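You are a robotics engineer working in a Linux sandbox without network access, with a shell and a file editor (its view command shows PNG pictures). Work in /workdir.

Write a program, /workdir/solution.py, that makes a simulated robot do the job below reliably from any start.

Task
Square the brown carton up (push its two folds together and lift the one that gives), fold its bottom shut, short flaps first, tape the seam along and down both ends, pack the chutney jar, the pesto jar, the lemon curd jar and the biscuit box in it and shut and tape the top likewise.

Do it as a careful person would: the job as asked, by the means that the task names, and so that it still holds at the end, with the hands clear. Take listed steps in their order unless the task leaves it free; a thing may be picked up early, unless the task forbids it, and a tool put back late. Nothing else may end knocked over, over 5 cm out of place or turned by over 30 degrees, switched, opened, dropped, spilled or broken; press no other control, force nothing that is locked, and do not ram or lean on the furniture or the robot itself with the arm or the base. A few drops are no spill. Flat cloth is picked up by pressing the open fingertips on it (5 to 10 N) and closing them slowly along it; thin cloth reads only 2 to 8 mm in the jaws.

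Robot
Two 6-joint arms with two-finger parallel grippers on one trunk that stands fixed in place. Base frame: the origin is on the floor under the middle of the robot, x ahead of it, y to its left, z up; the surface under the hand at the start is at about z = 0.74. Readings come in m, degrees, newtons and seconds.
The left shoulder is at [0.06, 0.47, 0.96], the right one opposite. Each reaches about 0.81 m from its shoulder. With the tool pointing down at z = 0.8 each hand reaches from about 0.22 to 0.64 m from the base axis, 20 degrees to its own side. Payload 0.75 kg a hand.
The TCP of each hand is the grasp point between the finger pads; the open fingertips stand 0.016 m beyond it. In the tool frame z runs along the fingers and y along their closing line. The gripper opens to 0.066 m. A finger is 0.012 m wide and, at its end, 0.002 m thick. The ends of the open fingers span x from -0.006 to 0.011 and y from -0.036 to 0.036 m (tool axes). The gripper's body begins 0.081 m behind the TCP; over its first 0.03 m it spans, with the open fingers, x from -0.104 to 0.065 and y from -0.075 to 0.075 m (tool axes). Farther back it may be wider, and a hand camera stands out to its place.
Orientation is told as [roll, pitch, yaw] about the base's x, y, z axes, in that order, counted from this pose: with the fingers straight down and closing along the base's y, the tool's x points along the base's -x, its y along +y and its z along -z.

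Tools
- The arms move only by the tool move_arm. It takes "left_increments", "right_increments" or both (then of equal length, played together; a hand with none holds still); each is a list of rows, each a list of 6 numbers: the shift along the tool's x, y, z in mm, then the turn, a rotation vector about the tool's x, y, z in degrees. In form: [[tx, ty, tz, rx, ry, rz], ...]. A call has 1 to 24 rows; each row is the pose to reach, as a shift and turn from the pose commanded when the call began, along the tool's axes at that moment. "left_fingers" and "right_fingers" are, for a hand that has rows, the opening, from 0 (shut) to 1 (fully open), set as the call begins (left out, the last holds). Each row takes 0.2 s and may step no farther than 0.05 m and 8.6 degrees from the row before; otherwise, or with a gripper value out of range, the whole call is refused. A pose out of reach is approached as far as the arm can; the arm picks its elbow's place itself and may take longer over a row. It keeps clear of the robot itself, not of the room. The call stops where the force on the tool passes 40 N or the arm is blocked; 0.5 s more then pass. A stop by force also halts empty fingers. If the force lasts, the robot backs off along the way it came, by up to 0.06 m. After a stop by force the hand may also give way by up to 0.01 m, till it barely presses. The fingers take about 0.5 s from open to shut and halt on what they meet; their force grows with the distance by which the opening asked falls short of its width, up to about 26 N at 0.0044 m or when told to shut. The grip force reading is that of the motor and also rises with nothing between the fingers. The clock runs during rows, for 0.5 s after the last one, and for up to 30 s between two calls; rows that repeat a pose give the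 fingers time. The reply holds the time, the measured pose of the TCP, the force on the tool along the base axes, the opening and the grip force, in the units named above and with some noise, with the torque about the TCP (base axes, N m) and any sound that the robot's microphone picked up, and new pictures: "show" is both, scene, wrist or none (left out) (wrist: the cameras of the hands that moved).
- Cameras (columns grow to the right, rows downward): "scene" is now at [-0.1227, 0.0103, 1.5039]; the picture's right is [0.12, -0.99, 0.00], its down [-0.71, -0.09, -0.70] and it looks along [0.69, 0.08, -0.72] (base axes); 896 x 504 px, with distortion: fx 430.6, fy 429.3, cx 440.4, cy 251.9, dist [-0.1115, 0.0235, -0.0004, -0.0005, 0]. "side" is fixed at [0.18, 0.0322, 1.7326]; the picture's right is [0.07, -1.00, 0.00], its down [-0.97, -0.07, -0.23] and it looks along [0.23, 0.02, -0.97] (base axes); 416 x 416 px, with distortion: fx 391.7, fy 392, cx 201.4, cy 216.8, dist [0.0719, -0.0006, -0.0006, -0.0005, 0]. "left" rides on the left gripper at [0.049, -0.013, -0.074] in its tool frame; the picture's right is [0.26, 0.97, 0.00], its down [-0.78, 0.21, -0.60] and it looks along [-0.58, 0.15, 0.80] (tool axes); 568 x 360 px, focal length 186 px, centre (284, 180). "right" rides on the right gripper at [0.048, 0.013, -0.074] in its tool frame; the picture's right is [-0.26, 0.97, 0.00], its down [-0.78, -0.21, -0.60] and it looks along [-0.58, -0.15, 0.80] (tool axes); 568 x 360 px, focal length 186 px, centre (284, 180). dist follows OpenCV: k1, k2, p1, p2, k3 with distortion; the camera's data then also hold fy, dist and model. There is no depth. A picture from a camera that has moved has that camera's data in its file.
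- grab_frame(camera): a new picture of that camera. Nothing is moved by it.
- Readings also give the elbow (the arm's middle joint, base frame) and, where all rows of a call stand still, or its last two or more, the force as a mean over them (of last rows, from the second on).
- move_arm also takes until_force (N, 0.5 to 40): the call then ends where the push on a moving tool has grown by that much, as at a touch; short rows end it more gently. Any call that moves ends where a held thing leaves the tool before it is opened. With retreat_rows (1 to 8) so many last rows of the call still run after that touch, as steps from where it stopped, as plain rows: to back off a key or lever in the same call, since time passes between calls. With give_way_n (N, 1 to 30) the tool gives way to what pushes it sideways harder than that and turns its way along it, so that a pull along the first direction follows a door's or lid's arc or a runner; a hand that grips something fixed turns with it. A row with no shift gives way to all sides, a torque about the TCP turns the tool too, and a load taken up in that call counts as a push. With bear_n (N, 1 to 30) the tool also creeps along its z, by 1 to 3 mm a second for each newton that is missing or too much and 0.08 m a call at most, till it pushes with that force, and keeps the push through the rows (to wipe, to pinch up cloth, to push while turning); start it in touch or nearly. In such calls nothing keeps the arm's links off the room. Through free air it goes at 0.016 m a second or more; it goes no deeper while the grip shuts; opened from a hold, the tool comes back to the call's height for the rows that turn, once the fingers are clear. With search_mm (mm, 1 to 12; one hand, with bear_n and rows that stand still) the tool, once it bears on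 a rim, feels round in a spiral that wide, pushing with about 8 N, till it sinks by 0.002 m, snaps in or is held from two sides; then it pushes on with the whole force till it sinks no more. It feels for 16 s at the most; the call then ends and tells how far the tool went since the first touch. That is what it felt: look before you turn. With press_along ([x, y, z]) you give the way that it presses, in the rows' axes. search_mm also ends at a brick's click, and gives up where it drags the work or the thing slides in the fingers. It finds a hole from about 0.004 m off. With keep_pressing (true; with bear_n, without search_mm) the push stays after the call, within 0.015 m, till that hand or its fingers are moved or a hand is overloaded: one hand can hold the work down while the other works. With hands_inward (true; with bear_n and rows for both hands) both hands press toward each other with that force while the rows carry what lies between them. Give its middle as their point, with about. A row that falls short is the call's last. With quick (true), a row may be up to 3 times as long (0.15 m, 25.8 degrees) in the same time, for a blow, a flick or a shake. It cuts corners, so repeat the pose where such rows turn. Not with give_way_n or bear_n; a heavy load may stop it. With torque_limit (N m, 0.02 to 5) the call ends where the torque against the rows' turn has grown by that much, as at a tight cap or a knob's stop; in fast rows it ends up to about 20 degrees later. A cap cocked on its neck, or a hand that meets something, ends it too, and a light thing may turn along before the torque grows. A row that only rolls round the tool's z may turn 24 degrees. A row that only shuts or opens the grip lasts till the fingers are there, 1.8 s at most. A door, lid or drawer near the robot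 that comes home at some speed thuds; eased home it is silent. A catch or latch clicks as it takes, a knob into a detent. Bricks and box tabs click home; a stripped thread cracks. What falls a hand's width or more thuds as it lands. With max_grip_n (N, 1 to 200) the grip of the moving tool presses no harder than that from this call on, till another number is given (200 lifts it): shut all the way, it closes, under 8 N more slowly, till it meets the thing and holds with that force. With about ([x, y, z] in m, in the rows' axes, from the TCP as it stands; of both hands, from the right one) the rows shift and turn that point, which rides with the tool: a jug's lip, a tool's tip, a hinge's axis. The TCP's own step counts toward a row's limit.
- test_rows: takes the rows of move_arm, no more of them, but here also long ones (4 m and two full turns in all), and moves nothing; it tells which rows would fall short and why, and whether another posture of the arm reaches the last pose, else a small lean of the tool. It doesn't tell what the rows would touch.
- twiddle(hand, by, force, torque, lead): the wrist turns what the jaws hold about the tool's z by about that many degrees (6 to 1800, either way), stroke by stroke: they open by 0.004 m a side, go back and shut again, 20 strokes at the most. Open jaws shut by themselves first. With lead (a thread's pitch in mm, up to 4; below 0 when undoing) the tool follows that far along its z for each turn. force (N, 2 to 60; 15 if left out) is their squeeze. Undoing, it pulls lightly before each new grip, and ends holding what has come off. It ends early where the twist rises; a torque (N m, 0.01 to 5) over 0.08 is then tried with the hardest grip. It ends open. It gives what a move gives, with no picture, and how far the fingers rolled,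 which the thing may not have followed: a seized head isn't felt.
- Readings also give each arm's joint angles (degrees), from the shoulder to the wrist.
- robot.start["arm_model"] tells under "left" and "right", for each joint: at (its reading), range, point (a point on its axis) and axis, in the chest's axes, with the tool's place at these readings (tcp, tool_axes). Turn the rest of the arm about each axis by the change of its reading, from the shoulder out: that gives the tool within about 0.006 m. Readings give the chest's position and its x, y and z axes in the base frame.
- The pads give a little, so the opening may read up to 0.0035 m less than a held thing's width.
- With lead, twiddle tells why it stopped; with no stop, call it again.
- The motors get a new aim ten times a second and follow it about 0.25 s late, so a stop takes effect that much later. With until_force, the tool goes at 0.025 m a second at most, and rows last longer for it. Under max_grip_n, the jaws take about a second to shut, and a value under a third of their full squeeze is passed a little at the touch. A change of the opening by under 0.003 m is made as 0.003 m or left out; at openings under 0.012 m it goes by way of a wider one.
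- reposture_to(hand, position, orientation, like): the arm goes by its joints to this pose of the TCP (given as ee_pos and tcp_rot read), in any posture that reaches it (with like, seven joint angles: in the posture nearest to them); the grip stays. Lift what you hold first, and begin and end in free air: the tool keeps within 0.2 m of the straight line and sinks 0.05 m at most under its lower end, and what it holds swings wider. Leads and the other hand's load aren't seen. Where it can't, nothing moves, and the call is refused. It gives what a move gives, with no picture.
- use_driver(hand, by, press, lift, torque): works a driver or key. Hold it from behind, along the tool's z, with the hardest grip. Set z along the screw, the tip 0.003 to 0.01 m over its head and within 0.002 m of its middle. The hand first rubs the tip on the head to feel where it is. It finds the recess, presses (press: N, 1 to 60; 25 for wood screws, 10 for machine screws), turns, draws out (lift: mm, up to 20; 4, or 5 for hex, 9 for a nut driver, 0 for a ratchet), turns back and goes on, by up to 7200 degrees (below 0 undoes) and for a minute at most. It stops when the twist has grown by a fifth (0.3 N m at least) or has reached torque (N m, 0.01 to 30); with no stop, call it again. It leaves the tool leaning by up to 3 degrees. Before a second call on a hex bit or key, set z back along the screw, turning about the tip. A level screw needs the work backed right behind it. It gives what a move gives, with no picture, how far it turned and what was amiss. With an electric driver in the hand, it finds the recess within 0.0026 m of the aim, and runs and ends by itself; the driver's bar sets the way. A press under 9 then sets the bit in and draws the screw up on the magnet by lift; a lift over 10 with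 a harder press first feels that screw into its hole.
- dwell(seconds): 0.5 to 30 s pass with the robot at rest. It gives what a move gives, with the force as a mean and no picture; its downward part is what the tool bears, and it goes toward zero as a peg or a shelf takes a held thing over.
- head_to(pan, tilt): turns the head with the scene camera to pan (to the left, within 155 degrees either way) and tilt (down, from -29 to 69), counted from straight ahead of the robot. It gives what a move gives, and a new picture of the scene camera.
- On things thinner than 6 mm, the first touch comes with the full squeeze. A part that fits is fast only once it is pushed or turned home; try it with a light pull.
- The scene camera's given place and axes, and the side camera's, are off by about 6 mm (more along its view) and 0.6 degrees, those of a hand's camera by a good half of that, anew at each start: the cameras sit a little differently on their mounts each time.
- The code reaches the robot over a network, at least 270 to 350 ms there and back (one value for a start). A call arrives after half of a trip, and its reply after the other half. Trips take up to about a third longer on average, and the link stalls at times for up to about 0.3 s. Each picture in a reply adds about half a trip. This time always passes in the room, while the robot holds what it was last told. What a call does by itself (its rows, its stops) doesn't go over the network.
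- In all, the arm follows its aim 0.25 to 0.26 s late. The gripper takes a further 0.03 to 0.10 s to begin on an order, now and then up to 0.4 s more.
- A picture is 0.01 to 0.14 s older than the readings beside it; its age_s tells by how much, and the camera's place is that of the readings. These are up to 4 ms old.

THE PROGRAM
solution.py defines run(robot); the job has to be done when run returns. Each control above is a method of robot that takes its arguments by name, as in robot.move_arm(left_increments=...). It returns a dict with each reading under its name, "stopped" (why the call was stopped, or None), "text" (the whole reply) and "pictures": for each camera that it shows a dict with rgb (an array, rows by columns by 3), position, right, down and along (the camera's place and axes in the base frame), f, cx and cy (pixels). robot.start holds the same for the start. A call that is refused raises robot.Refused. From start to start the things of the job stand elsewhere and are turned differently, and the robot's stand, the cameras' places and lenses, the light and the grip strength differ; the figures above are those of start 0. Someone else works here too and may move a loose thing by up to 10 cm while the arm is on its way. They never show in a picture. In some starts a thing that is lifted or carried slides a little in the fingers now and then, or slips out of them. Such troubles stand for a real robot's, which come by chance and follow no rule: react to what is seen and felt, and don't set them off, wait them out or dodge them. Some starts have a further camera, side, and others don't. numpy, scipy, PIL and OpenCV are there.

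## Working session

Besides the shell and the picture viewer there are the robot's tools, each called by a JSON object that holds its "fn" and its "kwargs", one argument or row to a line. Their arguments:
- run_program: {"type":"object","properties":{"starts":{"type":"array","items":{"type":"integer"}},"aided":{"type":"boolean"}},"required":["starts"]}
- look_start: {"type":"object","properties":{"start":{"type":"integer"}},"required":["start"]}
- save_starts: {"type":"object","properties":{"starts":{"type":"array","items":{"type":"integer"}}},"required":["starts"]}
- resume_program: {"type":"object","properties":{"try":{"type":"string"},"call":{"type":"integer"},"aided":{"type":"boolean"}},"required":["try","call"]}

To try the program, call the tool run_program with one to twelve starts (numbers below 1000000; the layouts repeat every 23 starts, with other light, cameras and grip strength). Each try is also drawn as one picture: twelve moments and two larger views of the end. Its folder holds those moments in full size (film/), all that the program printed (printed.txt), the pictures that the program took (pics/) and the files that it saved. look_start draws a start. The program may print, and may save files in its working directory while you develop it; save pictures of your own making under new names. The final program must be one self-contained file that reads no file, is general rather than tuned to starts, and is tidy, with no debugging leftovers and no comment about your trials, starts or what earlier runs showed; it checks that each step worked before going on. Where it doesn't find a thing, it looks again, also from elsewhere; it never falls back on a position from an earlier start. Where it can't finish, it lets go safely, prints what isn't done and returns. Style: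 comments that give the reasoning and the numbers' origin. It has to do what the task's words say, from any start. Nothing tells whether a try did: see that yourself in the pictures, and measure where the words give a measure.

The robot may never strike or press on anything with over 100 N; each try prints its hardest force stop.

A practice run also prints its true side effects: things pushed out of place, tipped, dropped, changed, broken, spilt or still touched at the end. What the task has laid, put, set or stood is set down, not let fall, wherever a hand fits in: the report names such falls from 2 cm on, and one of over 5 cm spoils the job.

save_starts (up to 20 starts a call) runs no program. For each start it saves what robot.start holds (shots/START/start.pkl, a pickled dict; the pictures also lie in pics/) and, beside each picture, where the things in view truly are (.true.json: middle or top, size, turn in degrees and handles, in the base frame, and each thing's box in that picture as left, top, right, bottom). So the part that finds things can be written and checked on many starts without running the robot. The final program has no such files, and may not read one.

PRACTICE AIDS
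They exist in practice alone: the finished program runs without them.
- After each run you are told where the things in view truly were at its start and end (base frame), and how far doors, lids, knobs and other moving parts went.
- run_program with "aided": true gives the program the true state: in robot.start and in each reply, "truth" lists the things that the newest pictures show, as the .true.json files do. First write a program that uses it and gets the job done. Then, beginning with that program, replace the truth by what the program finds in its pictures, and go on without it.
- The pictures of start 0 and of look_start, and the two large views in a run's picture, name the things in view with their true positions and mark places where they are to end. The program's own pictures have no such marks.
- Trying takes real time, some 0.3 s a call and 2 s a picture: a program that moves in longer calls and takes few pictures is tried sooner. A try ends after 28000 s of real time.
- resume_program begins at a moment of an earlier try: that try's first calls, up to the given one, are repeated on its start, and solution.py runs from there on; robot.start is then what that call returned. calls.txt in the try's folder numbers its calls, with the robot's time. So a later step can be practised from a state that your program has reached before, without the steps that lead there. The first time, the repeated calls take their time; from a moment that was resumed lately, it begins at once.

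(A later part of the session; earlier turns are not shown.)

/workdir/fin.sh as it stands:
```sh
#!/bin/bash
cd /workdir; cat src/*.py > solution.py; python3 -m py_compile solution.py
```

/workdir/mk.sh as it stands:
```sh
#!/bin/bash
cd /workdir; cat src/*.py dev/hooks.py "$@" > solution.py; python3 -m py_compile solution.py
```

View /workdir/runs/143_start262/film.png

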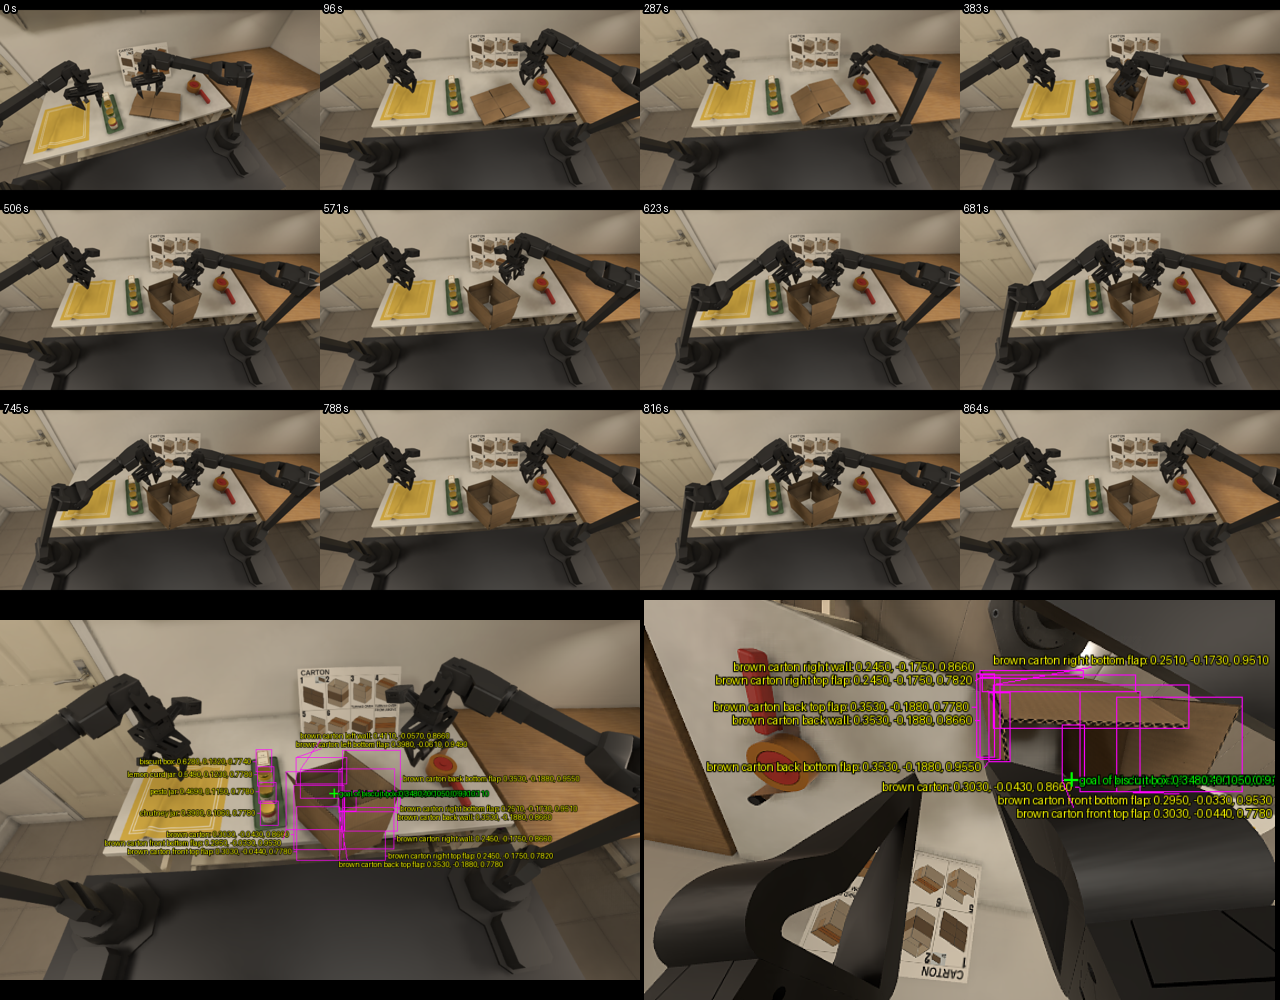

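```bash
cd /workdir && sed -n 400,410p src/d_square.py; cat src/e_flaps.py; cat src/z_run.py | sed -n 1,200p
```

```text
    if abs(job.carton.corner - 90) > 15:
        raise Failed("the tube does not stay square")


# ----------------------------------------------------------------------------
# Folding the upper flaps.  They spring back to half their angle, and the empty carton slides at 0.5 N, so a
# hand always holds what is folded and takes up the other one's push.
# ----------------------------------------------------------------------------
def squared(carton):
    """The standing carton, exactly level and square."""
    along = unit(flat(carton.along))
    return carton.but(axes=np.column_stack([along, np.cross(Z, along), Z]), corner=90.0)


def on_flap(carton, side, angle, radius, clear=0.0):
    """The point `clear` off the outer face of a flap that is bent by `angle`, `radius` from its crease."""
    crease, outward = carton.crease(side)
    return crease + turn(np.cross(outward, Z), angle) @ (Z * radius + outward * clear)


def against(carton, side, angle):
    """The direction that folds this flap further."""
    return on_flap(carton, side, angle, 0, -1) - carton.crease(side)[0]


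def nip(carton, side, angle, back, tilt, offset):
    """The hand that pinches a flap, leaning by `tilt` in its plane toward `back`, where its camera is."""
    flap = on_flap(carton, side, angle, 1) - carton.crease(side)[0]
    s, c = np.sin(np.radians(tilt)), np.cos(np.radians(tilt))
    return tips_at(on_flap(carton, side, angle, 0.034) + back * offset, tool_axes(-flap * c - back * s, back * c - flap * s))


def backed(pose, by):
    return pose[0] - pose[1][:, 2] * by, pose[1]


def check_unmoved(job, doubt):
    """With the hands poised over it, see that nobody has moved the carton while they were on their way."""
    before = job.carton
    if np.linalg.norm(job.locate(doubt).crease(NEAR)[0] - before.crease(NEAR)[0]) > 0.008:
        raise Failed("the carton has been moved")


def take_flaps(job, holds):
    """Pinch flaps with {arm: function that gives its pose on a carton}.  Returns the carton as last seen."""
    body = job.body
    for _ in range(3):
        for arm, hold in holds.items():
            body.travel({arm: backed(hold(job.carton), 0.07)}, fingers={arm: 0.8})
        carton = job.locate(STANDING)
        body.place({arm: backed(hold(carton), 0.05) for arm, hold in holds.items()})
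        body.move({arm: hold(carton) for arm, hold in holds.items()}, step=0.015)
        body.grip(dict.fromkeys(holds, 0))
        if all(map(holds_card, holds)):
            return carton
        leave_flaps(body, *holds)
    raise Failed("the hands do not get hold of the flaps")


def leave_flaps(body, *arms):
    body.grip(dict.fromkeys(arms, 0.7))
    body.move({arm: backed(arm.goal, 0.06) for arm in arms})


def loosen(job, side):
    """Bend a bottom flap in a pinch: a short one in, the right one out, away from the left hand.

    A crease that has never been bent takes 7 N, and such a push would shear the open tube or slide it away.
    """
    body, right = job.body, job.body.right

    def hold(carton, angle=None):
        lean = (carton.along, -12, -0.02) if side == RIGHT else (np.cross(Z, carton.wall(NEAR)[1]), 15, -0.015)
        return nip(carton, side, carton.upper[side] if angle is None else angle, *lean)

    if job.carton.lower.min() < 45 and job.carton.upper[side] < 30:
        carton = take_flaps(job, {right: hold})
        angles = (-10, -20, -31, -42, -28, -15) if side == RIGHT else (10, 20, 31, 42, 33, 25)
        body.move({right: [hold(carton, angle) for angle in angles]}, step=0.01, swing=4)
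        leave_flaps(body, right)
        job.carton.upper[side] = angles[-1] * 0.7
        job.locate(STANDING)


def on_short_flaps(body, carton, angle, reach):
    """Each hand's pose and its way to push: the left one's shut tips, which lead, on the near flap, and one of
    the right one's open fingers on the far flap, in the end `reach` from its crease.
    """
    lead = np.clip(1.2 * angle, angle, 92)
    near = on_flap(carton, NEAR, lead, np.interp(lead, (-42, -15, 30), (0.07, 0.06, 0.05)), 0.005)
    far = on_flap(carton, FAR, angle, np.interp(angle, (-42, -15, 45, 60), (0.066, 0.058, 0.058, reach)))
    poses = {body.left: tips_at(near, leaning(-carton.along, np.interp(lead, (-25, 30, 60, 90), (65, 40, 40, 50)))),
             body.right: tips_at(far + carton.axes @ vec(0.0345, 0.018, 0.002), tool_axes(-Z, carton.side))}
    return poses, {body.left: against(carton, NEAR, lead), body.right: against(carton, FAR, angle)}


def push_short_flaps(body, carton, angle, reach):
    """Push both short flaps from `angle` on.  Tells whether they lie level.

    In a tube that is not quite square their corners wedge against the long flaps.  That would square the
    tube, did the push not pin it to the table: so wherever the push passes some 15 N, the hands let up.
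    """
    jams = 0
    while jams < 4:
        poses, ways = on_short_flaps(body, carton, angle, reach)
        body.move(poses, push={arm: way * 4 for arm, way in ways.items()}, step=0.01)
        if any(arm.lag @ way > 0.013 for arm, way in ways.items()):
            body.move({arm: (arm.pose[0] - way * 0.002, arm.goal[1]) for arm, way in ways.items()},
                      push=dict.fromkeys(ways, 0 * Z), step=0.015)
            angle, jams = min(angle + 3, 88), jams + 1
        elif angle < 88:
            angle = min(angle + (18 if angle < 30 else 10), 88)
        else:
            return True
    return False


def fold_short_flaps(job):
    """Push the short flaps in against each other, which squares the tube, and leave the right hand holding both.

    Their edges end up 50 mm apart, and its open fingers span 70: it has to be within 5 mm of the middle,
    and 10 mm or more right of the seam, to leave the left flap room.
    """
    body = job.body
    left, right = body.arms
    carton, reach = squared(job.locate(STANDING)), 0.066
    angle = min(*carton.upper[:2], 45) - 14
    poses = on_short_flaps(body, carton, angle, reach)[0]
    for arm in (right, left):
        body.travel({arm: (poses[arm][0] + Z * 0.05, poses[arm][1])}, fingers={arm: arm is right})
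    check_unmoved(job, STANDING)
    for tolerance in (0.004, 0.004, 0.005, 0.006, 0.006):
        body.place(on_short_flaps(body, carton, angle, reach)[0], step=0.015)
        if push_short_flaps(body, carton, angle + 18, reach):
            carton = squared(job.locate(HELD, guess=carton.but(upper=(100, 90, *carton.upper[2:]))))
            miss = (carton.mouth - right.tips) @ carton.along
            if max(abs(miss), 0.014 + (carton.mouth - right.tips) @ carton.side) < tolerance:
                break
            way_back, sprung, reach = (72, 56, 40), (52, 48), np.clip(reach + miss / 2, 0.06, 0.07)
        else:
            way_back, sprung = (56, 35, 14), (30, 35)
        # The fingers do not slide on the flaps but drag the carton, so they have to let go to be set anew.
        stages = [on_short_flaps(body, carton, stage, reach)[0] for stage in way_back]
        body.move({arm: [poses[arm] for poses in stages] for arm in body.arms},
                  push=dict.fromkeys(body.arms, 0 * Z), step=0.012)
        carton, angle = squared(job.locate(HELD, guess=carton.but(upper=(*sprung, *carton.upper[2:])))), way_back[-1]
    else:
        raise Failed("the short flaps do not come to rest under the right hand")
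    a = carton.along
    body.move({left: [left.shifted(Z * 0.03 + a * 0.02), left.shifted(Z * 0.11 + a * 0.08)]}, push={left: 0 * Z})
    body.move({right: right.shifted(-Z * 0.003)}, push={right: -Z * 5})
    body.move({left: left.shifted(Y * 0.12 + Z * 0.04)})
    body.travel({left: PARKED})
    job.carton.upper[:2] = 90


def push_flap(job, arm, side, hand, stages):
    """Fold a long flap through stages of angle and force.  The fingertips' lag tells when it jams."""
    for angle, force in stages:
        way = against(job.carton, side, angle)
        job.body.move({arm: hand(angle)}, push={arm: way * force}, step=0.01)
        if arm.lag @ way > 0.022:
            raise Failed("a long flap jams")
        job.carton.upper[side] = np.clip(angle, job.carton.upper[side], 90)


def check_shut(job, arm):
    """Fingertips that press on shut flaps are 7 mm over the short flaps' creases, and up to 8 more as they lean."""
    if not 0 < arm.tips[2] - job.carton.mouth[2] < 0.019:
        raise Failed("a long flap does not lie flat")


def fold_left_flap(job):
    """Half shut, the left flap keeps the short ones down, and the right hand can leave from under it.

    That has to wait till the flap all but meets its fingers: on a steeper one the push would slide the carton away.
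    """
    body = job.body
    left, right = body.arms
    carton = squared(job.locate(HELD))
    a, s = carton.along, carton.side

    def hand(angle):
        lean = np.clip(142 - angle, 50, 78)  # low, to pass under the right hand; turned, to reach farther
        return tips_at(on_flap(carton, LEFT, angle, np.interp(angle, (-48, -20), (0.07, 0.063)), 0.004),
                       tool_axes(leaning(turn(Z, 16) @ s, lean)[:, 2], a))

    first = min(carton.upper[LEFT], -8) - 22
    point, axes = hand(first)
    body.travel({left: (point + Z * 0.05 - s * 0.03, axes)}, fingers={left: 0})
    body.place({left: hand(first)})
    last = np.interp((right.tips - carton.mouth) @ s, (0.005, 0.016), (52, 64))
    push_flap(job, left, LEFT, hand, ((-20, 3), (-5, 3), (5, 3), (15, 3), (25, 3), (35, 3), (45, 4), (last - 6, 4), (last, 4)))
    if (job.locate(HELD).centre - carton.centre) @ s > 0.012:
        raise Failed("the left flap jams, and the carton slides")
    # Pressed harder sideways than down, the carton would shoot away as the right hand lets go.
    body.move({left: left.shifted(-s * np.clip(left.lag @ (s + Z) - 0.002, 0, 0.008))})
    body.move({right: right.shifted(Z * 0.1 + s * 0.02)}, push={right: 0 * Z})
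    push_flap(job, left, LEFT, hand, ((75, 4), (90, 4), (97, 6)))  # from 10 N on, shut fingertips pierce the card
    check_shut(job, left)


def fold_right_flap(job):
    body, right = job.body, job.body.right
    body.move({right: right.shifted(job.carton.side * 0.08 + Z * 0.02)})
    loosen(job, RIGHT)
    carton = squared(job.locate(HELD))
    a, s = carton.along, carton.side

    def hand(angle):
        axes = turn(s, -12) @ turn(a, -np.interp(angle, (-45, -15, 12), (55, 48, 30))) @ tool_axes(-Z, a)
        return tips_at(on_flap(carton, RIGHT, angle, np.interp(angle, (-45, -15), (0.07, 0.06)), 0.004) - a * 0.03, axes)

    first = min(carton.upper[RIGHT], 0) - 16
    point, axes = hand(first)
    body.travel({right: (point + Z * 0.05, axes)}, fingers={right: 0})
    body.place({right: hand(first)}, step=0.015)
    push_flap(job, right, RIGHT, hand, [(angle, 4) for angle in range(-15, 46, 15) if angle > first + 5])
    if (carton.centre - job.locate(HELD).centre) @ s > 0.015:
        job.carton.upper[RIGHT] = 0
        raise Failed("the right flap jams, and the carton slides")
    push_flap(job, right, RIGHT, hand, ((60, 4), (75, 4), (90, 4), (94, 6)))
    check_shut(job, right)


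def is_shut(carton):
    """Left alone, long flaps that no tape holds spring up to 55 degrees at the most."""
    return carton.upper[2:].min() > 75


def hold_seam(job):
    """The left hand lets its flap spring up and comes down on it again, open, astride the seam's near end."""
    body = job.body
    left, right = body.arms
    carton = squared(job.locate(HELD))
    a, s = carton.along, carton.side

    def hand(angle, radius, roll=12):
        axes = turn(a, roll) @ leaning(-a, 35)  # rolled, so that the left finger comes down first
        to_middle = axes[:, 1] * np.sign(axes[:, 1] @ s) * 0.034  # from that finger
        return tips_at(on_flap(carton, LEFT, angle, radius, 0.005) + a * 0.062 + to_middle, axes)

    if left.push.any():
        body.move({left: [left.shifted(Z * 0.03 - s * 0.005), left.shifted(Z * 0.07 - s * 0.04)]},
                  push={left: 0 * Z}, step=0.012)
        body.move({left: left.shifted(Z * 0.03 + a * 0.04)}, fingers={left: 1})
    point, axes = hand(25, 0.055)
    body.travel({left: (point + Z * 0.03, axes)}, fingers={left: 1})
    body.place({left: hand(28, 0.055)}, step=0.015)
    body.move({left: [hand(50, 0.052), hand(70, 0.048), hand(88, 0.044)]}, push={left: -Z * 3}, step=0.01)
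    body.move({left: hand(96, 0.042, 0)}, push={left: -Z * 9}, step=0.01)
    if right.push.any():
        body.move({right: right.shifted(Z * 0.1 + s * 0.05)}, push={right: 0 * Z})
        body.move({right: right.shifted(Z * 0.05 + s * 0.05)}, fingers={right: 1})
    check_shut(job, left)
    if not is_shut(job.locate(HELD, guess=job.carton.but(upper=90))):
        raise Failed("the long flaps do not lie flat")


def fold_flaps(job):
    """Shut the upper end.  Long flaps that have been folded before keep the short ones down by themselves."""
    if job.carton.upper[2:].max() < 44:
        for side in (FAR, NEAR):
            loosen(job, side)
        fold_short_flaps(job)
    if not is_shut(job.carton):
        fold_left_flap(job)
        fold_right_flap(job)
    hold_seam(job)


# ----------------------------------------------------------------------------
# The job.
# ----------------------------------------------------------------------------
def let_go(job):
    """Set down whatever is held, and bring the hands clear."""
    body = job.body
    left, right = body.arms
    for arm in body.arms:
        arm.take_stock()
        arm.lost = True  # an overloaded arm gives way without saying so
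    if job.aloft:
        arms, job.aloft = job.aloft, ()
        body.feel(dict.fromkeys(arms, -Z), 0.12, lag=0.005)
    if job.carried:
        put_back(job)
    gun = job.gun_home and holds_gun(right)
    if gun:
        side = job.carton.side
        body.move({right: [right.shifted(Z * 0.05 + side * 0.05), right.shifted(Z * 0.09 + side * 0.18)]}, step=0.012)
    else:
        right.nose, right.load = Z * TIP, (0.0, Z)
    free = [left] if gun else body.arms
    body.move({}, fingers={arm: 0.5 if holds_card(arm) else min(arm.gap / 0.066, 1) for arm in free}, rest=3)
    low = [arm for arm in free if arm.tips[2] < 1.0]
    if low:
        body.move({arm: [backed(arm.goal, 0.03), (flat(backed(arm.goal, 0.05)[0]) + Z * 1.02, arm.goal[1])] for arm in low},
                  step=0.015)
    for arm in free:
        body.travel({arm: PARKED})
    if gun:
        return_gun(job)


def look_again(job, stage):
    """Find out what a mishap has made of the carton."""
    carton = job.carton
    if stage is square_up:
        upright = standing(carton.centre, unit(flat(carton.along)))
        job.relocate(*((lying(*flat_frame(carton), corner), LYING) for corner in (2, 28)),
                     *((upright.but(corner=corner), STANDING) for corner in (30, 60, 85)))
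    elif stage is turn_over:
        job.relocate((carton, TAPED))
    elif stage is not get_ready:
        # Seen edge on, a long flap hardly shows: only those angles are tried that it can have sprung back to.
        sprung = np.minimum(carton.upper[2:], carton.upper[2:] * 0.55)
        options = carton.upper, (50, 50, *sprung), (85, 85, *sprung), (*carton.upper[:2], -22, -22), -22
        job.relocate(*((carton.but(upper=upper), STANDING) for upper in options))


STAGES = ((get_ready, "finding the things"), (square_up, "squaring the carton up"),
          (seal, "shutting and taping the bottom"), (turn_over, "turning the carton upright"),
          (spread_flaps, "spreading the top flaps"), (pack, "packing"), (seal, "shutting and taping the top"))
TRIES = 6


def see_through(job, stage, name):
    """Do a stage, beginning it anew after a mishap.  Tells whether it is done."""
    mishaps = Failed, job.body.robot.Refused, ValueError, cv2.error  # the last two where a picture gives nothing to fit
    for attempt in range(TRIES):
        try:
            if attempt:
                look_again(job, stage)
            stage(job)
            return True
        except mishaps as mishap:
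            print(f"While {name}: {mishap}.")
        for _ in range(TRIES):
            with contextlib.suppress(*mishaps):
                let_go(job)
                break
    return False


def run(robot):
    job = Job(robot)
    for index, (stage, name) in enumerate(STAGES):
        if not see_through(job, stage, name):
            print("Not done: " + ", ".join(name for _, name in STAGES[index:]) + ".")
            return
    print("The carton is packed, shut and taped.")
```

```bash
cd /workdir && cat > dev/u13.py <<'P'
WATCH=('fold_short_flaps','push_short_flaps','bend_square','set_down','lift_standing_tube','take_flaps')
LAST=3
P
./mk.sh dev/x.py dev/u13.py && echo ok
```

```text
ok
```

{"fn": "run_program", "kwargs": {
  "starts": [262,258],
  "aided": true
}}

```text
start 262: the program ran to its end; ended at 739 s after 452 calls; force stops 0; side effects: none; picture: runs/144_start262/film.png
truly, at the start (base frame, m): chutney jar middle [0.39, 0.106, 0.778], turned -92.0 degrees; brown carton inside top [0.483, -0.125, 0.818], turned -117.0 degrees; pesto jar middle [0.469, 0.115, 0.778], turned -83.0 degrees; lemon curd jar middle [0.549, 0.123, 0.778], turned -74.0 degrees; biscuit box middle [0.628, 0.132, 0.774], turned -84.0 degrees; brown carton back bottom flap middle [0.375, -0.238, 0.751], turned to 0.0 degrees (shut 90.0, open 0.0); brown carton front bottom flap middle [0.444, -0.105, 0.742], turned to 0.0 degrees (shut 90.0, open 0.0); brown carton left bottom flap middle [0.459, -0.084, 0.748], turned to 0.0 degrees (shut 90.0, open 0.0); brown carton back wall middle [0.454, -0.279, 0.751], turned to 178.0 degrees (shut 90.0, open 0.0); brown carton left wall middle [0.535, -0.123, 0.748], turned to 2.0 degrees (shut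 90.0, open 0.0); pantry tray middle [0.517, 0.12, 0.746], turned -84.0 degrees; brown carton back top flap middle [0.533, -0.319, 0.751], turned to 0.0 degrees (shut 90.0, open 0.0); brown carton left top flap middle [0.61, -0.162, 0.748], turned to 0.0 degrees (shut 90.0, open 0.0); brown carton front top flap middle [0.602, -0.186, 0.742], turned to 0.0 degrees (shut 90.0, open 0.0)
truly, at the end (base frame, m): chutney jar middle [0.39, 0.106, 0.778], turned -92.0 degrees; brown carton inside top [0.394, -0.127, 0.911], turned 144.0 degrees; pesto jar middle [0.469, 0.115, 0.778], turned -83.0 degrees; lemon curd jar middle [0.549, 0.123, 0.778], turned -74.0 degrees; biscuit box middle [0.628, 0.132, 0.774], turned -84.0 degrees; brown carton back bottom flap middle [0.366, -0.155, 0.917], turned to 90.2 degrees (shut 90.0, open 0.0); brown carton back wall middle [0.344, -0.186, 0.866], turned to 92.4 degrees (shut 90.0, open 0.0); brown carton left bottom flap middle [0.444, -0.161, 0.913], turned to 90.0 degrees (shut 90.0, open 0.0); brown carton right bottom flap middle [0.339, -0.089, 0.913], turned to 90.0 degrees (shut 90.0, open 0.0); brown carton front bottom flap middle [0.417, -0.096, 0.917], turned to 90.3 degrees (shut 90.0, open 0.0); brown carton left wall middle [0.474, -0.185, 0.866], turned to 87.6 degrees (shut 90.0, open 0.0); brown carton right wall middle [0.309, -0.065, 0.866], turned to 87.6 degrees (shut 90.0, open 0.0); brown carton back top flap middle [0.345, -0.185, 0.778], turned to 1.2 degrees (shut 90.0, open 0.0); brown carton left top flap middle [0.475, -0.185, 0.782], turned to -1.1 degrees (shut 90.0, open 0.0); brown carton front top flap middle [0.438, -0.066, 0.778], turned to 1.9 degrees (shut 90.0, open 0.0); pantry tray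 middle [0.517, 0.12, 0.746], turned -84.0 degrees
truly, parts that move: brown carton back bottom flap turns from 90 (shut) to 0 (open) degrees: 0 at the start, -14.8 to 90.3 on the way, 90.2 at the end; brown carton front bottom flap turns from 90 (shut) to 0 (open) degrees: 0 at the start, -54.5 to 90.3 on the way, 90.3 at the end; brown carton left bottom flap turns from 90 (shut) to 0 (open) degrees: 0 at the start, -0.7 to 97.6 on the way, 90 at the end; brown carton back wall turns from 90 (shut) to 0 (open) degrees: 178 at the start, 45 to 178 on the way, 92.4 at the end; brown carton left wall turns from 90 (shut) to 0 (open) degrees: 2 at the start, 2 to 135 on the way, 87.6 at the end; brown carton back top flap turns from 90 (shut) to 0 (open) degrees: 0 at the start, -0.5 to 5.2 on the way, 1.2 at the end; brown carton left top flap turns from 90 (shut) to 0 (open) degrees: 0 at the start, -1.2 to 0 on the way, -1.1 at the end; brown carton front top flap turns from 90 (shut) to 0 (open) degrees: 0 at the start, -1.9 to 3.5 on the way, 1.9 at the end
ALL DONE

start 258: the program ran to its end; ended at 667 s after 415 calls; force stops 0; side effects: none; picture: runs/144_start258/film.png
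truly, at the start (base frame, m): brown carton middle [0.365, -0.046, 0.742], turned -101.0 degrees; chutney jar middle [0.648, 0.282, 0.778], turned 98.0 degrees; brown carton inside top [0.322, -0.037, 0.818], turned -101.0 degrees; pesto jar middle [0.571, 0.26, 0.778], turned 107.0 degrees; lemon curd jar middle [0.494, 0.237, 0.778], turned 116.0 degrees; biscuit box middle [0.418, 0.215, 0.774], turned 106.0 degrees; brown carton left wall middle [0.37, -0.021, 0.748], turned to 2.0 degrees (shut 90.0, open 0.0); brown carton left bottom flap middle [0.287, -0.004, 0.748], turned to 0.0 degrees (shut 90.0, open 0.0); brown carton front bottom flap middle [0.278, -0.028, 0.742], turned to 0.0 degrees (shut 90.0, open 0.0); brown carton left top flap middle [0.454, -0.038, 0.748], turned to 0.0 degrees (shut 90.0, open 0.0); brown carton back wall middle [0.336, -0.193, 0.751], turned to 178.0 degrees (shut 90.0, open 0.0); brown carton front top flap middle [0.452, -0.063, 0.742], turned to 0.0 degrees (shut 90.0, open 0.0); brown carton back bottom flap middle [0.249, -0.175, 0.751], turned to 0.0 degrees (shut 90.0, open 0.0); pantry tray middle [0.525, 0.246, 0.746], turned 106.0 degrees; brown carton back top flap middle [0.423, -0.21, 0.751], turned to 0.0 degrees (shut 90.0, open 0.0); yellow napkin middle [0.421, 0.549, 0.742], its own corners [[0.6, 0.373, 0.74], [0.601, 0.726, 0.74], [0.24, 0.723, 0.74], [0.24, 0.374, 0.74]], 100% lying open
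truly, at the end (base frame, m): chutney jar middle [0.648, 0.282, 0.778], turned 98.0 degrees; brown carton inside top [0.365, -0.12, 0.911], turned 145.0 degrees; pesto jar middle [0.571, 0.26, 0.778], turned 107.0 degrees; lemon curd jar middle [0.494, 0.237, 0.778], turned 116.0 degrees; biscuit box middle [0.418, 0.215, 0.774], turned 106.0 degrees; brown carton back bottom flap middle [0.338, -0.147, 0.917], turned to 90.2 degrees (shut 90.0, open 0.0); brown carton back wall middle [0.316, -0.179, 0.866], turned to 92.6 degrees (shut 90.0, open 0.0); brown carton left bottom flap middle [0.416, -0.153, 0.913], turned to 90.0 degrees (shut 90.0, open 0.0); brown carton right bottom flap middle [0.309, -0.083, 0.913], turned to 90.0 degrees (shut 90.0, open 0.0); brown carton front bottom flap middle [0.387, -0.088, 0.917], turned to 90.3 degrees (shut 90.0, open 0.0); brown carton left wall middle [0.446, -0.176, 0.866], turned to 87.4 degrees (shut 90.0, open 0.0); brown carton right wall middle [0.279, -0.06, 0.866], turned to 87.4 degrees (shut 90.0, open 0.0); brown carton back top flap middle [0.316, -0.178, 0.778], turned to 0.8 degrees (shut 90.0, open 0.0); brown carton left top flap middle [0.447, -0.177, 0.782], turned to -1.2 degrees (shut 90.0, open 0.0); red tape gun middle [0.391, -0.421, 0.769], turned -8.0 degrees; brown carton front top flap middle [0.409, -0.057, 0.778], turned to 0.7 degrees (shut 90.0, open 0.0)
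truly, parts that move: brown carton left wall turns from 90 (shut) to 0 (open) degrees: 2 at the start, 2 to 135 on the way, 87.4 at the end; brown carton left bottom flap turns from 90 (shut) to 0 (open) degrees: 0 at the start, -2.1 to 95.9 on the way, 90 at the end; brown carton front bottom flap turns from 90 (shut) to 0 (open) degrees: 0 at the start, -55.9 to 90.3 on the way, 90.3 at the end; brown carton left top flap turns from 90 (shut) to 0 (open) degrees: 0 at the start, -1.4 to 0 on the way, -1.2 at the end; brown carton back wall turns from 90 (shut) to 0 (open) degrees: 178 at the start, 45 to 178 on the way, 92.6 at the end; brown carton front top flap turns from 90 (shut) to 0 (open) degrees: 0 at the start, -1.5 to 3.9 on the way, 0.7 at the end; brown carton back bottom flap turns from 90 (shut) to 0 (open) degrees: 0 at the start, -14.7 to 90.3 on the way, 90.2 at the end; brown carton back top flap turns from 90 (shut) to 0 (open) degrees: 0 at the start, -1.7 to 4.8 on the way, 0.8 at the end
ALL DONE
```

```bash
cd /workdir && ./fin.sh && grep -E "grab_frame|head_to" runs/143_start262/calls.txt | awk '{printf "%s(%d) ", $1,$2}' | cut -c1-2500; echo; N=40 ./L 144_start262 "==|\*\*|#[0-9]+ " | sed -n 1,60p | cut -c1-170
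```

```text
3(5) 5(7) 6(7) 7(8) 8(8) 9(11) 13(18) 27(37) 31(45) 44(66) 48(74) 62(96) 63(96) 64(97) 66(102) 68(107) 70(113) 72(117) 75(125) 77(129) 79(135) 83(150) 86(160) 88(165) 90(171) 92(174) 94(179) 97(186) 99(190) 103(197) 104(197) 105(198) 106(200) 108(204) 112(213) 126(233) 130(242) 163(287) 165(290) 175(309) 195(349) 204(359) 205(359) 207(364) 217(379) 219(382) 229(398) 230(398) 233(405) 248(425) 249(426) 250(426) 266(449) 267(449) 268(450) 285(473) 286(474) 287(474) 294(488) 295(490) 297(493) 305(505) 315(521) 316(521) 326(534) 327(534) 337(547) 338(547) 351(566) 352(568) 354(571) 362(581) 372(596) 373(597) 383(610) 384(610) 394(623) 395(623) 404(638) 405(640) 407(642) 415(652) 425(668) 426(668) 436(681) 437(681) 447(694) 448(695) 461(713) 462(715) 463(716) 464(716) 466(719) 474(729) 484(744) 485(745) 495(757) 496(758) 506(771) 507(771) 516(785) 517(787) 519(790) 527(800) 537(815) 538(816) 548(829) 549(829) 559(842) 560(842) 

---- 144_start262
#164 open_tube:1278 sh(86) T (421 -193 779) yaw -74 tilt 90 c28 u(0 0 0 0) | d(-0 -3 -1) r(0 0 0) c-0 u(0 -0 1 -0)
== lift_tube call 164 t 289
#166 lift_tube:1340 sh(85) T (421 -193 779) yaw -74 tilt 90 c28 u(0 0 0 0) | d(-0 -3 -1) r(0 -0 -0) c0 u(1 -0 2 -1)
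#176 lift_tube:1356 sh(95) T (313 -148 880) yaw -112 tilt 4 c28 u(0 0 -3 0) | d(3 -3 -1) r(0 1 0) c1 u(0 2 3 -0)
#215 set_down:1408 sh(86) T (382 -117 874) yaw 147 tilt 4 c84 u(0 -1 -2 -10) | d(-4 -1 8) r(-1 -0 0) c-2 u(0 5 2 4)
#230 set_down:1414 sh(91) T (384 -104 866) yaw 148 tilt 0 c84 u(0 -1 -0 -10) | d(1 -3 -1) r(-0 0 -0) c-1 u(2 -1 1 0)
#231 seal:2040 sh(90) T (384 -104 866) yaw 148 tilt 0 c84 u(0 -1 -0 -10) | d(1 -3 -1) r(-0 0 -0) c-1 u(1 -2 1 0)
== fold_flaps call 231 t 372
#234 take_flaps:1507 sh(93) T (384 -104 866) yaw 148 tilt 0 c84 u(0 -1 -0 -10) | d(1 -3 -1) r(-0 0 -0) c-1 u(1 0 0 0)
#249 loosen:1539 sh(91) T (386 -103 866) yaw 148 tilt 0 c82 u(0 15 -0 -10) | d(2 -4 -1) r(-0 0 0) c-1 u(1 1 0 0)
#252 take_flaps:1507 sh(92) T (386 -103 866) yaw 148 tilt 0 c82 u(0 15 -0 -10) | d(2 -4 -1) r(-0 0 0) c-1 u(3 1 0 0)
#267 loosen:1539 sh(90) T (394 -109 866) yaw 148 tilt 0 c82 u(14 15 -2 -10) | d(1 -3 -2) r(-0 0 0) c-1 u(3 1 -0 0)
== fold_short_flaps call 267 t 418
#268 fold_short_flaps:1583 sh(90) T (394 -109 866) yaw 148 tilt 0 c82 u(14 15 -2 -10) | d(1 -3 -2) r(-0 0 0) c-1 u(3 1 -0 0)
#273 check_unmoved:1497 sh(85) T (394 -109 866) yaw 148 tilt 0 c82 u(14 15 -2 -10) | d(2 -3 -2) r(-0 0 0) c-0 u(3 1 -0 -0)
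#296 fold_short_flaps:1592 sh(92) T (395 -118 866) yaw 144 tilt 0 c87 u(106 92 -2 -12) | d(1 -3 -2) r(-0 0 0) c-0 u(-6 -2 0 1)
== fold_left_flap call 304 t 456
#305 fold_left_flap:1637 sh(93) T (394 -118 866) yaw 144 tilt 0 c87 u(96 96 -2 -12) | d(1 -4 -2) r(-0 0 0) c-1 u(-6 -7 0 0)
#318 fold_left_flap:1651 sh(93) T (394 -119 866) yaw 144 tilt 0 c87 u(97 97 -2 58) | d(1 -4 -3) r(-0 -0 0) c-0 u(-7 -9 1 3)
== fold_right_flap call 323 t 482
#327 take_flaps:1507 sh(94) T (394 -119 866) yaw 144 tilt 0 c87 u(90 90 -2 90) | d(-2 -10 -3) r(0 -0 0) c0 u(0 -6 1 1)
#342 loosen:1539 sh(89) T (394 -119 866) yaw 144 tilt 0 c88 u(90 90 -15 90) l(1 -1 4 -0) | d(-4 -11 -3) r(0 -0 -0) c0 u(0 -10 1 0)
#343 fold_right_flap:1664 sh(88) T (394 -119 866) yaw 144 tilt 0 c88 u(90 90 -15 90) l(1 -1 4 -0) | d(-4 -11 -3) r(0 -0 -0) c0 u(0 -12 1 0)
#352 fold_right_flap:1676 sh(94) T (394 -119 866) yaw 144 tilt 0 c88 u(90 90 38 90) | d(-0 -8 -3) r(-1 0 0) c-0 u(0 -14 1 0)
#357 hold_seam:1692 sh(95) T (394 -119 866) yaw 144 tilt 0 c88 u(90 90 90 90) | d(-1 -10 -4) r(-0 0 0) c0 u(0 -14 -0 0)
#367 hold_seam:1713 sh(94) T (394 -119 866) yaw 144 tilt 0 c88 u(90 90 90 90) l(1 -1 5 -1) | d(-2 -13 -4) r(0 0 0) c0 u(0 -2 -3 1)
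== take_gun call 367 t 541
#381 gun 8 47 47 tool(-1 -16 -10) seat 50.2 -10.3 gap 21.8
== lay_tape call 382 t 571
#383 lay_tape:1927 sh(96) T (394 -119 866) yaw 144 tilt 0 c88 u(90 90 90 90) l(1 -1 5 -2) | d(-2 -13 -4) r(0 0 0) c0 u(0 -2 -1 1)
#386 seat 51.8 dz -10 113 113 113 tool(-6 6 3) seat 51.1 -10.7
#403 seat 48.9 dz 4 hi 84 85 84 tool(1 7 14) seat 50.5 -11.3
== check_tape call 445 t 726
#446 check_tape:2024 sh(90) T (394 -119 866) yaw 144 tilt 0 c88 u(90 90 90 90) | d(-0 -10 -4) r(-0 0 0) c0 u(0 -0 -0 -1)
  tape #447 (38 28 23 18 17 18 24 29 38 42)
  tape #447 (72 71)
  tape #449 (31 17)
** 450 ALL DONE
== end call 450 t 736
#451 run:2610 end T (391 -125 866) yaw 144 tilt 0 c88 u(90 90 90 90)
05:43
```

```bash
cd /workdir && CROP=330,150,640,430 SC=1.15 COLS=4 python3 dev/pic.py 143_start262:204,217,219,229,233,248,266,285,294,297,305,315
```

```text
(1424, 966)
```

View /workdir/v/m.png

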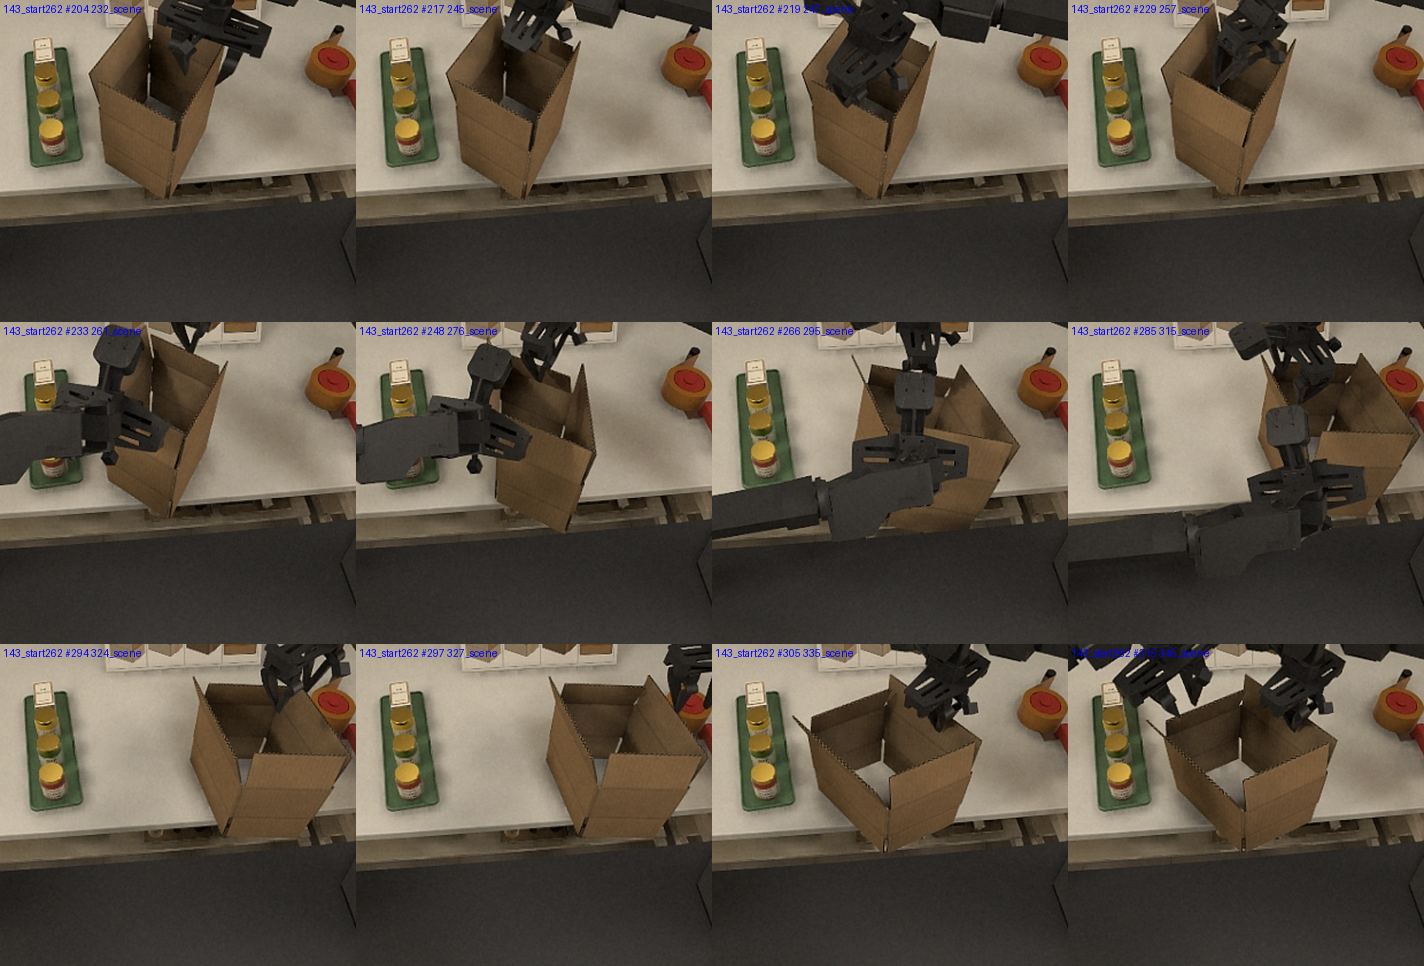

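```bash
cd /workdir; grep -n "def fit" -A62 src/b_vision.py | cut -c1-150; grep -n "def locate" -A45 src/c_room.py | cut -c1-150; grep -nE "^(FLAT|LYING|HANGING|STANDING|HELD|TAPED) *=" src/*.py
```

```text
280:    def fit(self, carton, doubt, views, reaches=(14, 10, 7, 5, 4, 3), learn=False):
281-        """Bring the carton's outline onto the edges in the pictures; with `learn`, the cameras' errors too.
282-
283-        Returns the carton and, for each picture, the share of its unhidden outline that lies on an edge.
284-        """
285-        cameras = list(self.errors)
286-        scale = np.concatenate([doubt, self.SCENE_DOUBT * learn, *[self.HAND_DOUBT * learn] * 2,
287-                                *(self.SLACK * (1 if view.arm else 0.3) for view in views)])
288-        state = np.zeros(len(scale))  # in units of the doubt, so that its own weight is 1
289-        for reach in reaches:
290-            now = state * scale
291-            boards = carton.changed(now[:15]).boards()
292-            nudged = {i: carton.changed(now[:15] + np.eye(15)[i] * doubt * 0.01).boards() for i in np.flatnonzero(doubt)}
293-            slopes, misses, weights, shares = [], [], [], []
294-            for index, view in enumerate(views):
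295-                own, slack = 15 + 12 * cameras.index(view.camera), 51 + 12 * index
296-                errors = self.errors[view.camera] + now[own:own + 12] + now[slack:slack + 12]
297-                view.pose = view.corrected(errors)
298-                which, local, pixels, normals = view.outline(boards)
299-                points = board_points(boards, which, local)
300-                slope = np.zeros((len(points), len(scale)))
301-                for i, other in nudged.items():
302-                    slope[:, i] = ((view.project(board_points(other, which, local)) - pixels) * normals).sum(1) * 100
303-                for first, i in itertools.product((own, slack), range(12)):
304-                    if scale[first + i]:
305-                        pose = view.corrected(errors + np.eye(12)[i] * scale[first + i] * 0.01)
306-                        slope[:, first + i] = ((view.project(points, pose) - pixels) * normals).sum(1) * 100
307-                miss, clear, hidden = view.edges(pixels, normals, reach)
308-                slopes.append(slope), misses.append(miss), weights.append(clear)
309-                shares.append(((clear > 0.3) & (abs(miss) < 1.5)).sum() / ((clear > 0.3) | ~hidden).sum().clip(30))
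310-            slope, miss, clear = map(np.concatenate, (slopes, misses, weights))
311-            step = np.zeros(len(scale))
312-            for noise in reach / vec(1, 2, 4, 6):  # edges that disagree with the rest count less and less
313-                weighted = slope.T * clear / (noise ** 2 + (miss - slope @ step) ** 2) / 4
314-                step = np.linalg.solve(weighted @ slope + np.eye(len(scale)), weighted @ miss - state)
315-            state += step
316-        for index, camera in enumerate(cameras):
317-            self.errors[camera] = self.errors[camera] + (state * scale)[15 + 12 * index:27 + 12 * index]
318-        return carton.changed((state * scale)[:15]), np.array(shares)
126:    def locate(self, doubt, *hands, guess=None):
127-        """Find the carton near where it should be; failing that, farther off, and then with all cameras."""
128-        guess = guess or self.carton
129-        views = [self.eyes.look(camera) for camera in ("scene", *(arm.name for arm in hands))]
130-        carton, shares = self.eyes.fit(guess, doubt, views)
131-        for more in ((), [arm for arm in self.body.arms if arm.offsets.any() and arm not in hands]):
132-            if shares[0] < 0.75:
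133-                views += [self.eyes.look(arm.name) for arm in more]
134-                other, others = self.eyes.fit(views[0].search(guess, 110, 50), doubt, views, WIDE)
135-                if others[0] > shares[0]:
136-                    carton, shares = other, others
137-        if shares[0] < 0.5:
138-            raise Failed("the carton does not look as it should")
139-        self.carton = carton
140-        return carton
141-
142-    def relocate(self, *options):
143-        """After a mishap: of several (guess, doubt) as to how the carton is now, take what fits the picture best."""
144-        view = self.eyes.look()
145-        carton, shares = max((self.eyes.fit(start, doubt, [view], WIDE) for guess, doubt in options
146-                              for start in (guess, view.search(guess, 110, 50))), key=lambda fit: fit[1][0])
147-        if shares[0] < 0.6:
148-            raise Failed("the carton does not look as it should")
149-        self.carton = carton
150-        return carton
151-
152-    def free_place(self, x, y, along, overhang, gap):
153-        """The place for the standing carton nearest to (x, y) that has its middle `overhang` behind the
154-        table's edge and keeps `gap` from the tray.
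155-        """
156-        place = vec(max(x, self.edge + overhang), y, TABLE)
157-        corners = np.array(((1, 1), (1, -1), (-1, -1), (-1, 1))) @ (along * 0.104, np.cross(Z, along) * 0.079)
158-        while distance(rim(place + corners), self.obstacles()) < gap and place[1] > -0.14:
159-            place -= Y * 0.005
160-        return place
161-
162-
163-# The seam's direction.  For taping, the right hand has to reach round both ends with the gun; for packing,
164-# the left hand has to reach down into the far corners.
165-TAPING, PACKING = heading(148), heading(160)
166-
167-# Postures that look at the flat carton and between them move every joint widely: of some hundred such
168-# postures, the seven that leave the least doubt in the fingertips' place (0.8 mm).
169-VIEWPOINTS = {
170-    "left": ((43, 35, 85, 78, 55, -55), (43, 48, 42, 31, 88, -96), (81, 37, 70, -63, 69, -135), (79, 29, 96, -74, 55, -92),
171-             (77, 41, 60, -40, 76, 23), (76, 45, 44, -21, 86, 88), (32, 53, 51, 73, 81, 111)),
src/c_room.py:73:FLAT = changes(0.02, 0.003, 0.3, 5)
src/c_room.py:74:LYING = changes(0.02, 0.001, 0.5, 6, corner=12, upper=2, lower=2)
src/c_room.py:75:HANGING = changes(0.012, 0.005, 3, 3, corner=12, upper=3, lower=2)
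src/c_room.py:76:STANDING = changes(0.015, 0.001, 0.5, 6, corner=8, upper=12, lower=2)
src/c_room.py:77:HELD = changes(0.008, 0.001, 0.5, 4, corner=3, upper=10, lower=1)
src/c_room.py:78:TAPED = changes(0.015, 0.001, 0.5, 6, corner=1, upper=2, lower=2)
```

```bash
cd /workdir && CROP=380,150,580,350 SC=2.4 COLS=3 python3 dev/pic.py 143_start262:217,219,229 144_start262:249,252,267; W=200 ./TR 144_start262 250 268 | cut -c1-200
```

```text
(1440, 960)

250 take_flaps:1506 r(302 -56 1016) lag(-1 -1 -3) F(3 6 -0) g53.1 T (386 -103 866) yaw 148 c82 u(0 15 -0 -10)
253 take_flaps:1508 r(303 -51 992) lag(2 -3 1) F(-1 -1 1) g53.1 T (386 -103 866) yaw 148 c82 u(0 15 -0 -10)
255 take_flaps:1508 r(305 -54 995) lag(0 0 -1) F(5 9 2) g53.1 T (386 -103 866) yaw 148 c82 u(0 15 -0 -10)
257 take_flaps:1509 r(313 -44 946) lag(-1 1 -1) F(1 1 3) g53.1 T (386 -103 866) yaw 148 c82 u(0 15 -0 -10)
259 take_flaps:1510 r(314 -44 945) lag(-2 2 1) F(2 3 -0) g53.1 T (386 -103 866) yaw 148 c82 u(0 15 -0 -10)
261 take_flaps:1510 r(314 -45 945) lag(-2 2 0) F(1 2 -0) g2.6 T (391 -107 867) yaw 148 c82 u(2 15 -0 -10)
263 loosen:1536 r(326 -52 944) lag(-4 2 -1) F(2 1 1) g2.6
264 leave_flaps:1518 r(326 -53 944) lag(-4 2 -1) F(-2 -3 0) g2.6
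265 leave_flaps:1518 r(326 -53 944) lag(-4 2 -2) F(-1 1 -0) g46.1
266 leave_flaps:1519 r(334 -77 996) lag(-3 -1 -1) F(1 2 -3) g46.1
```

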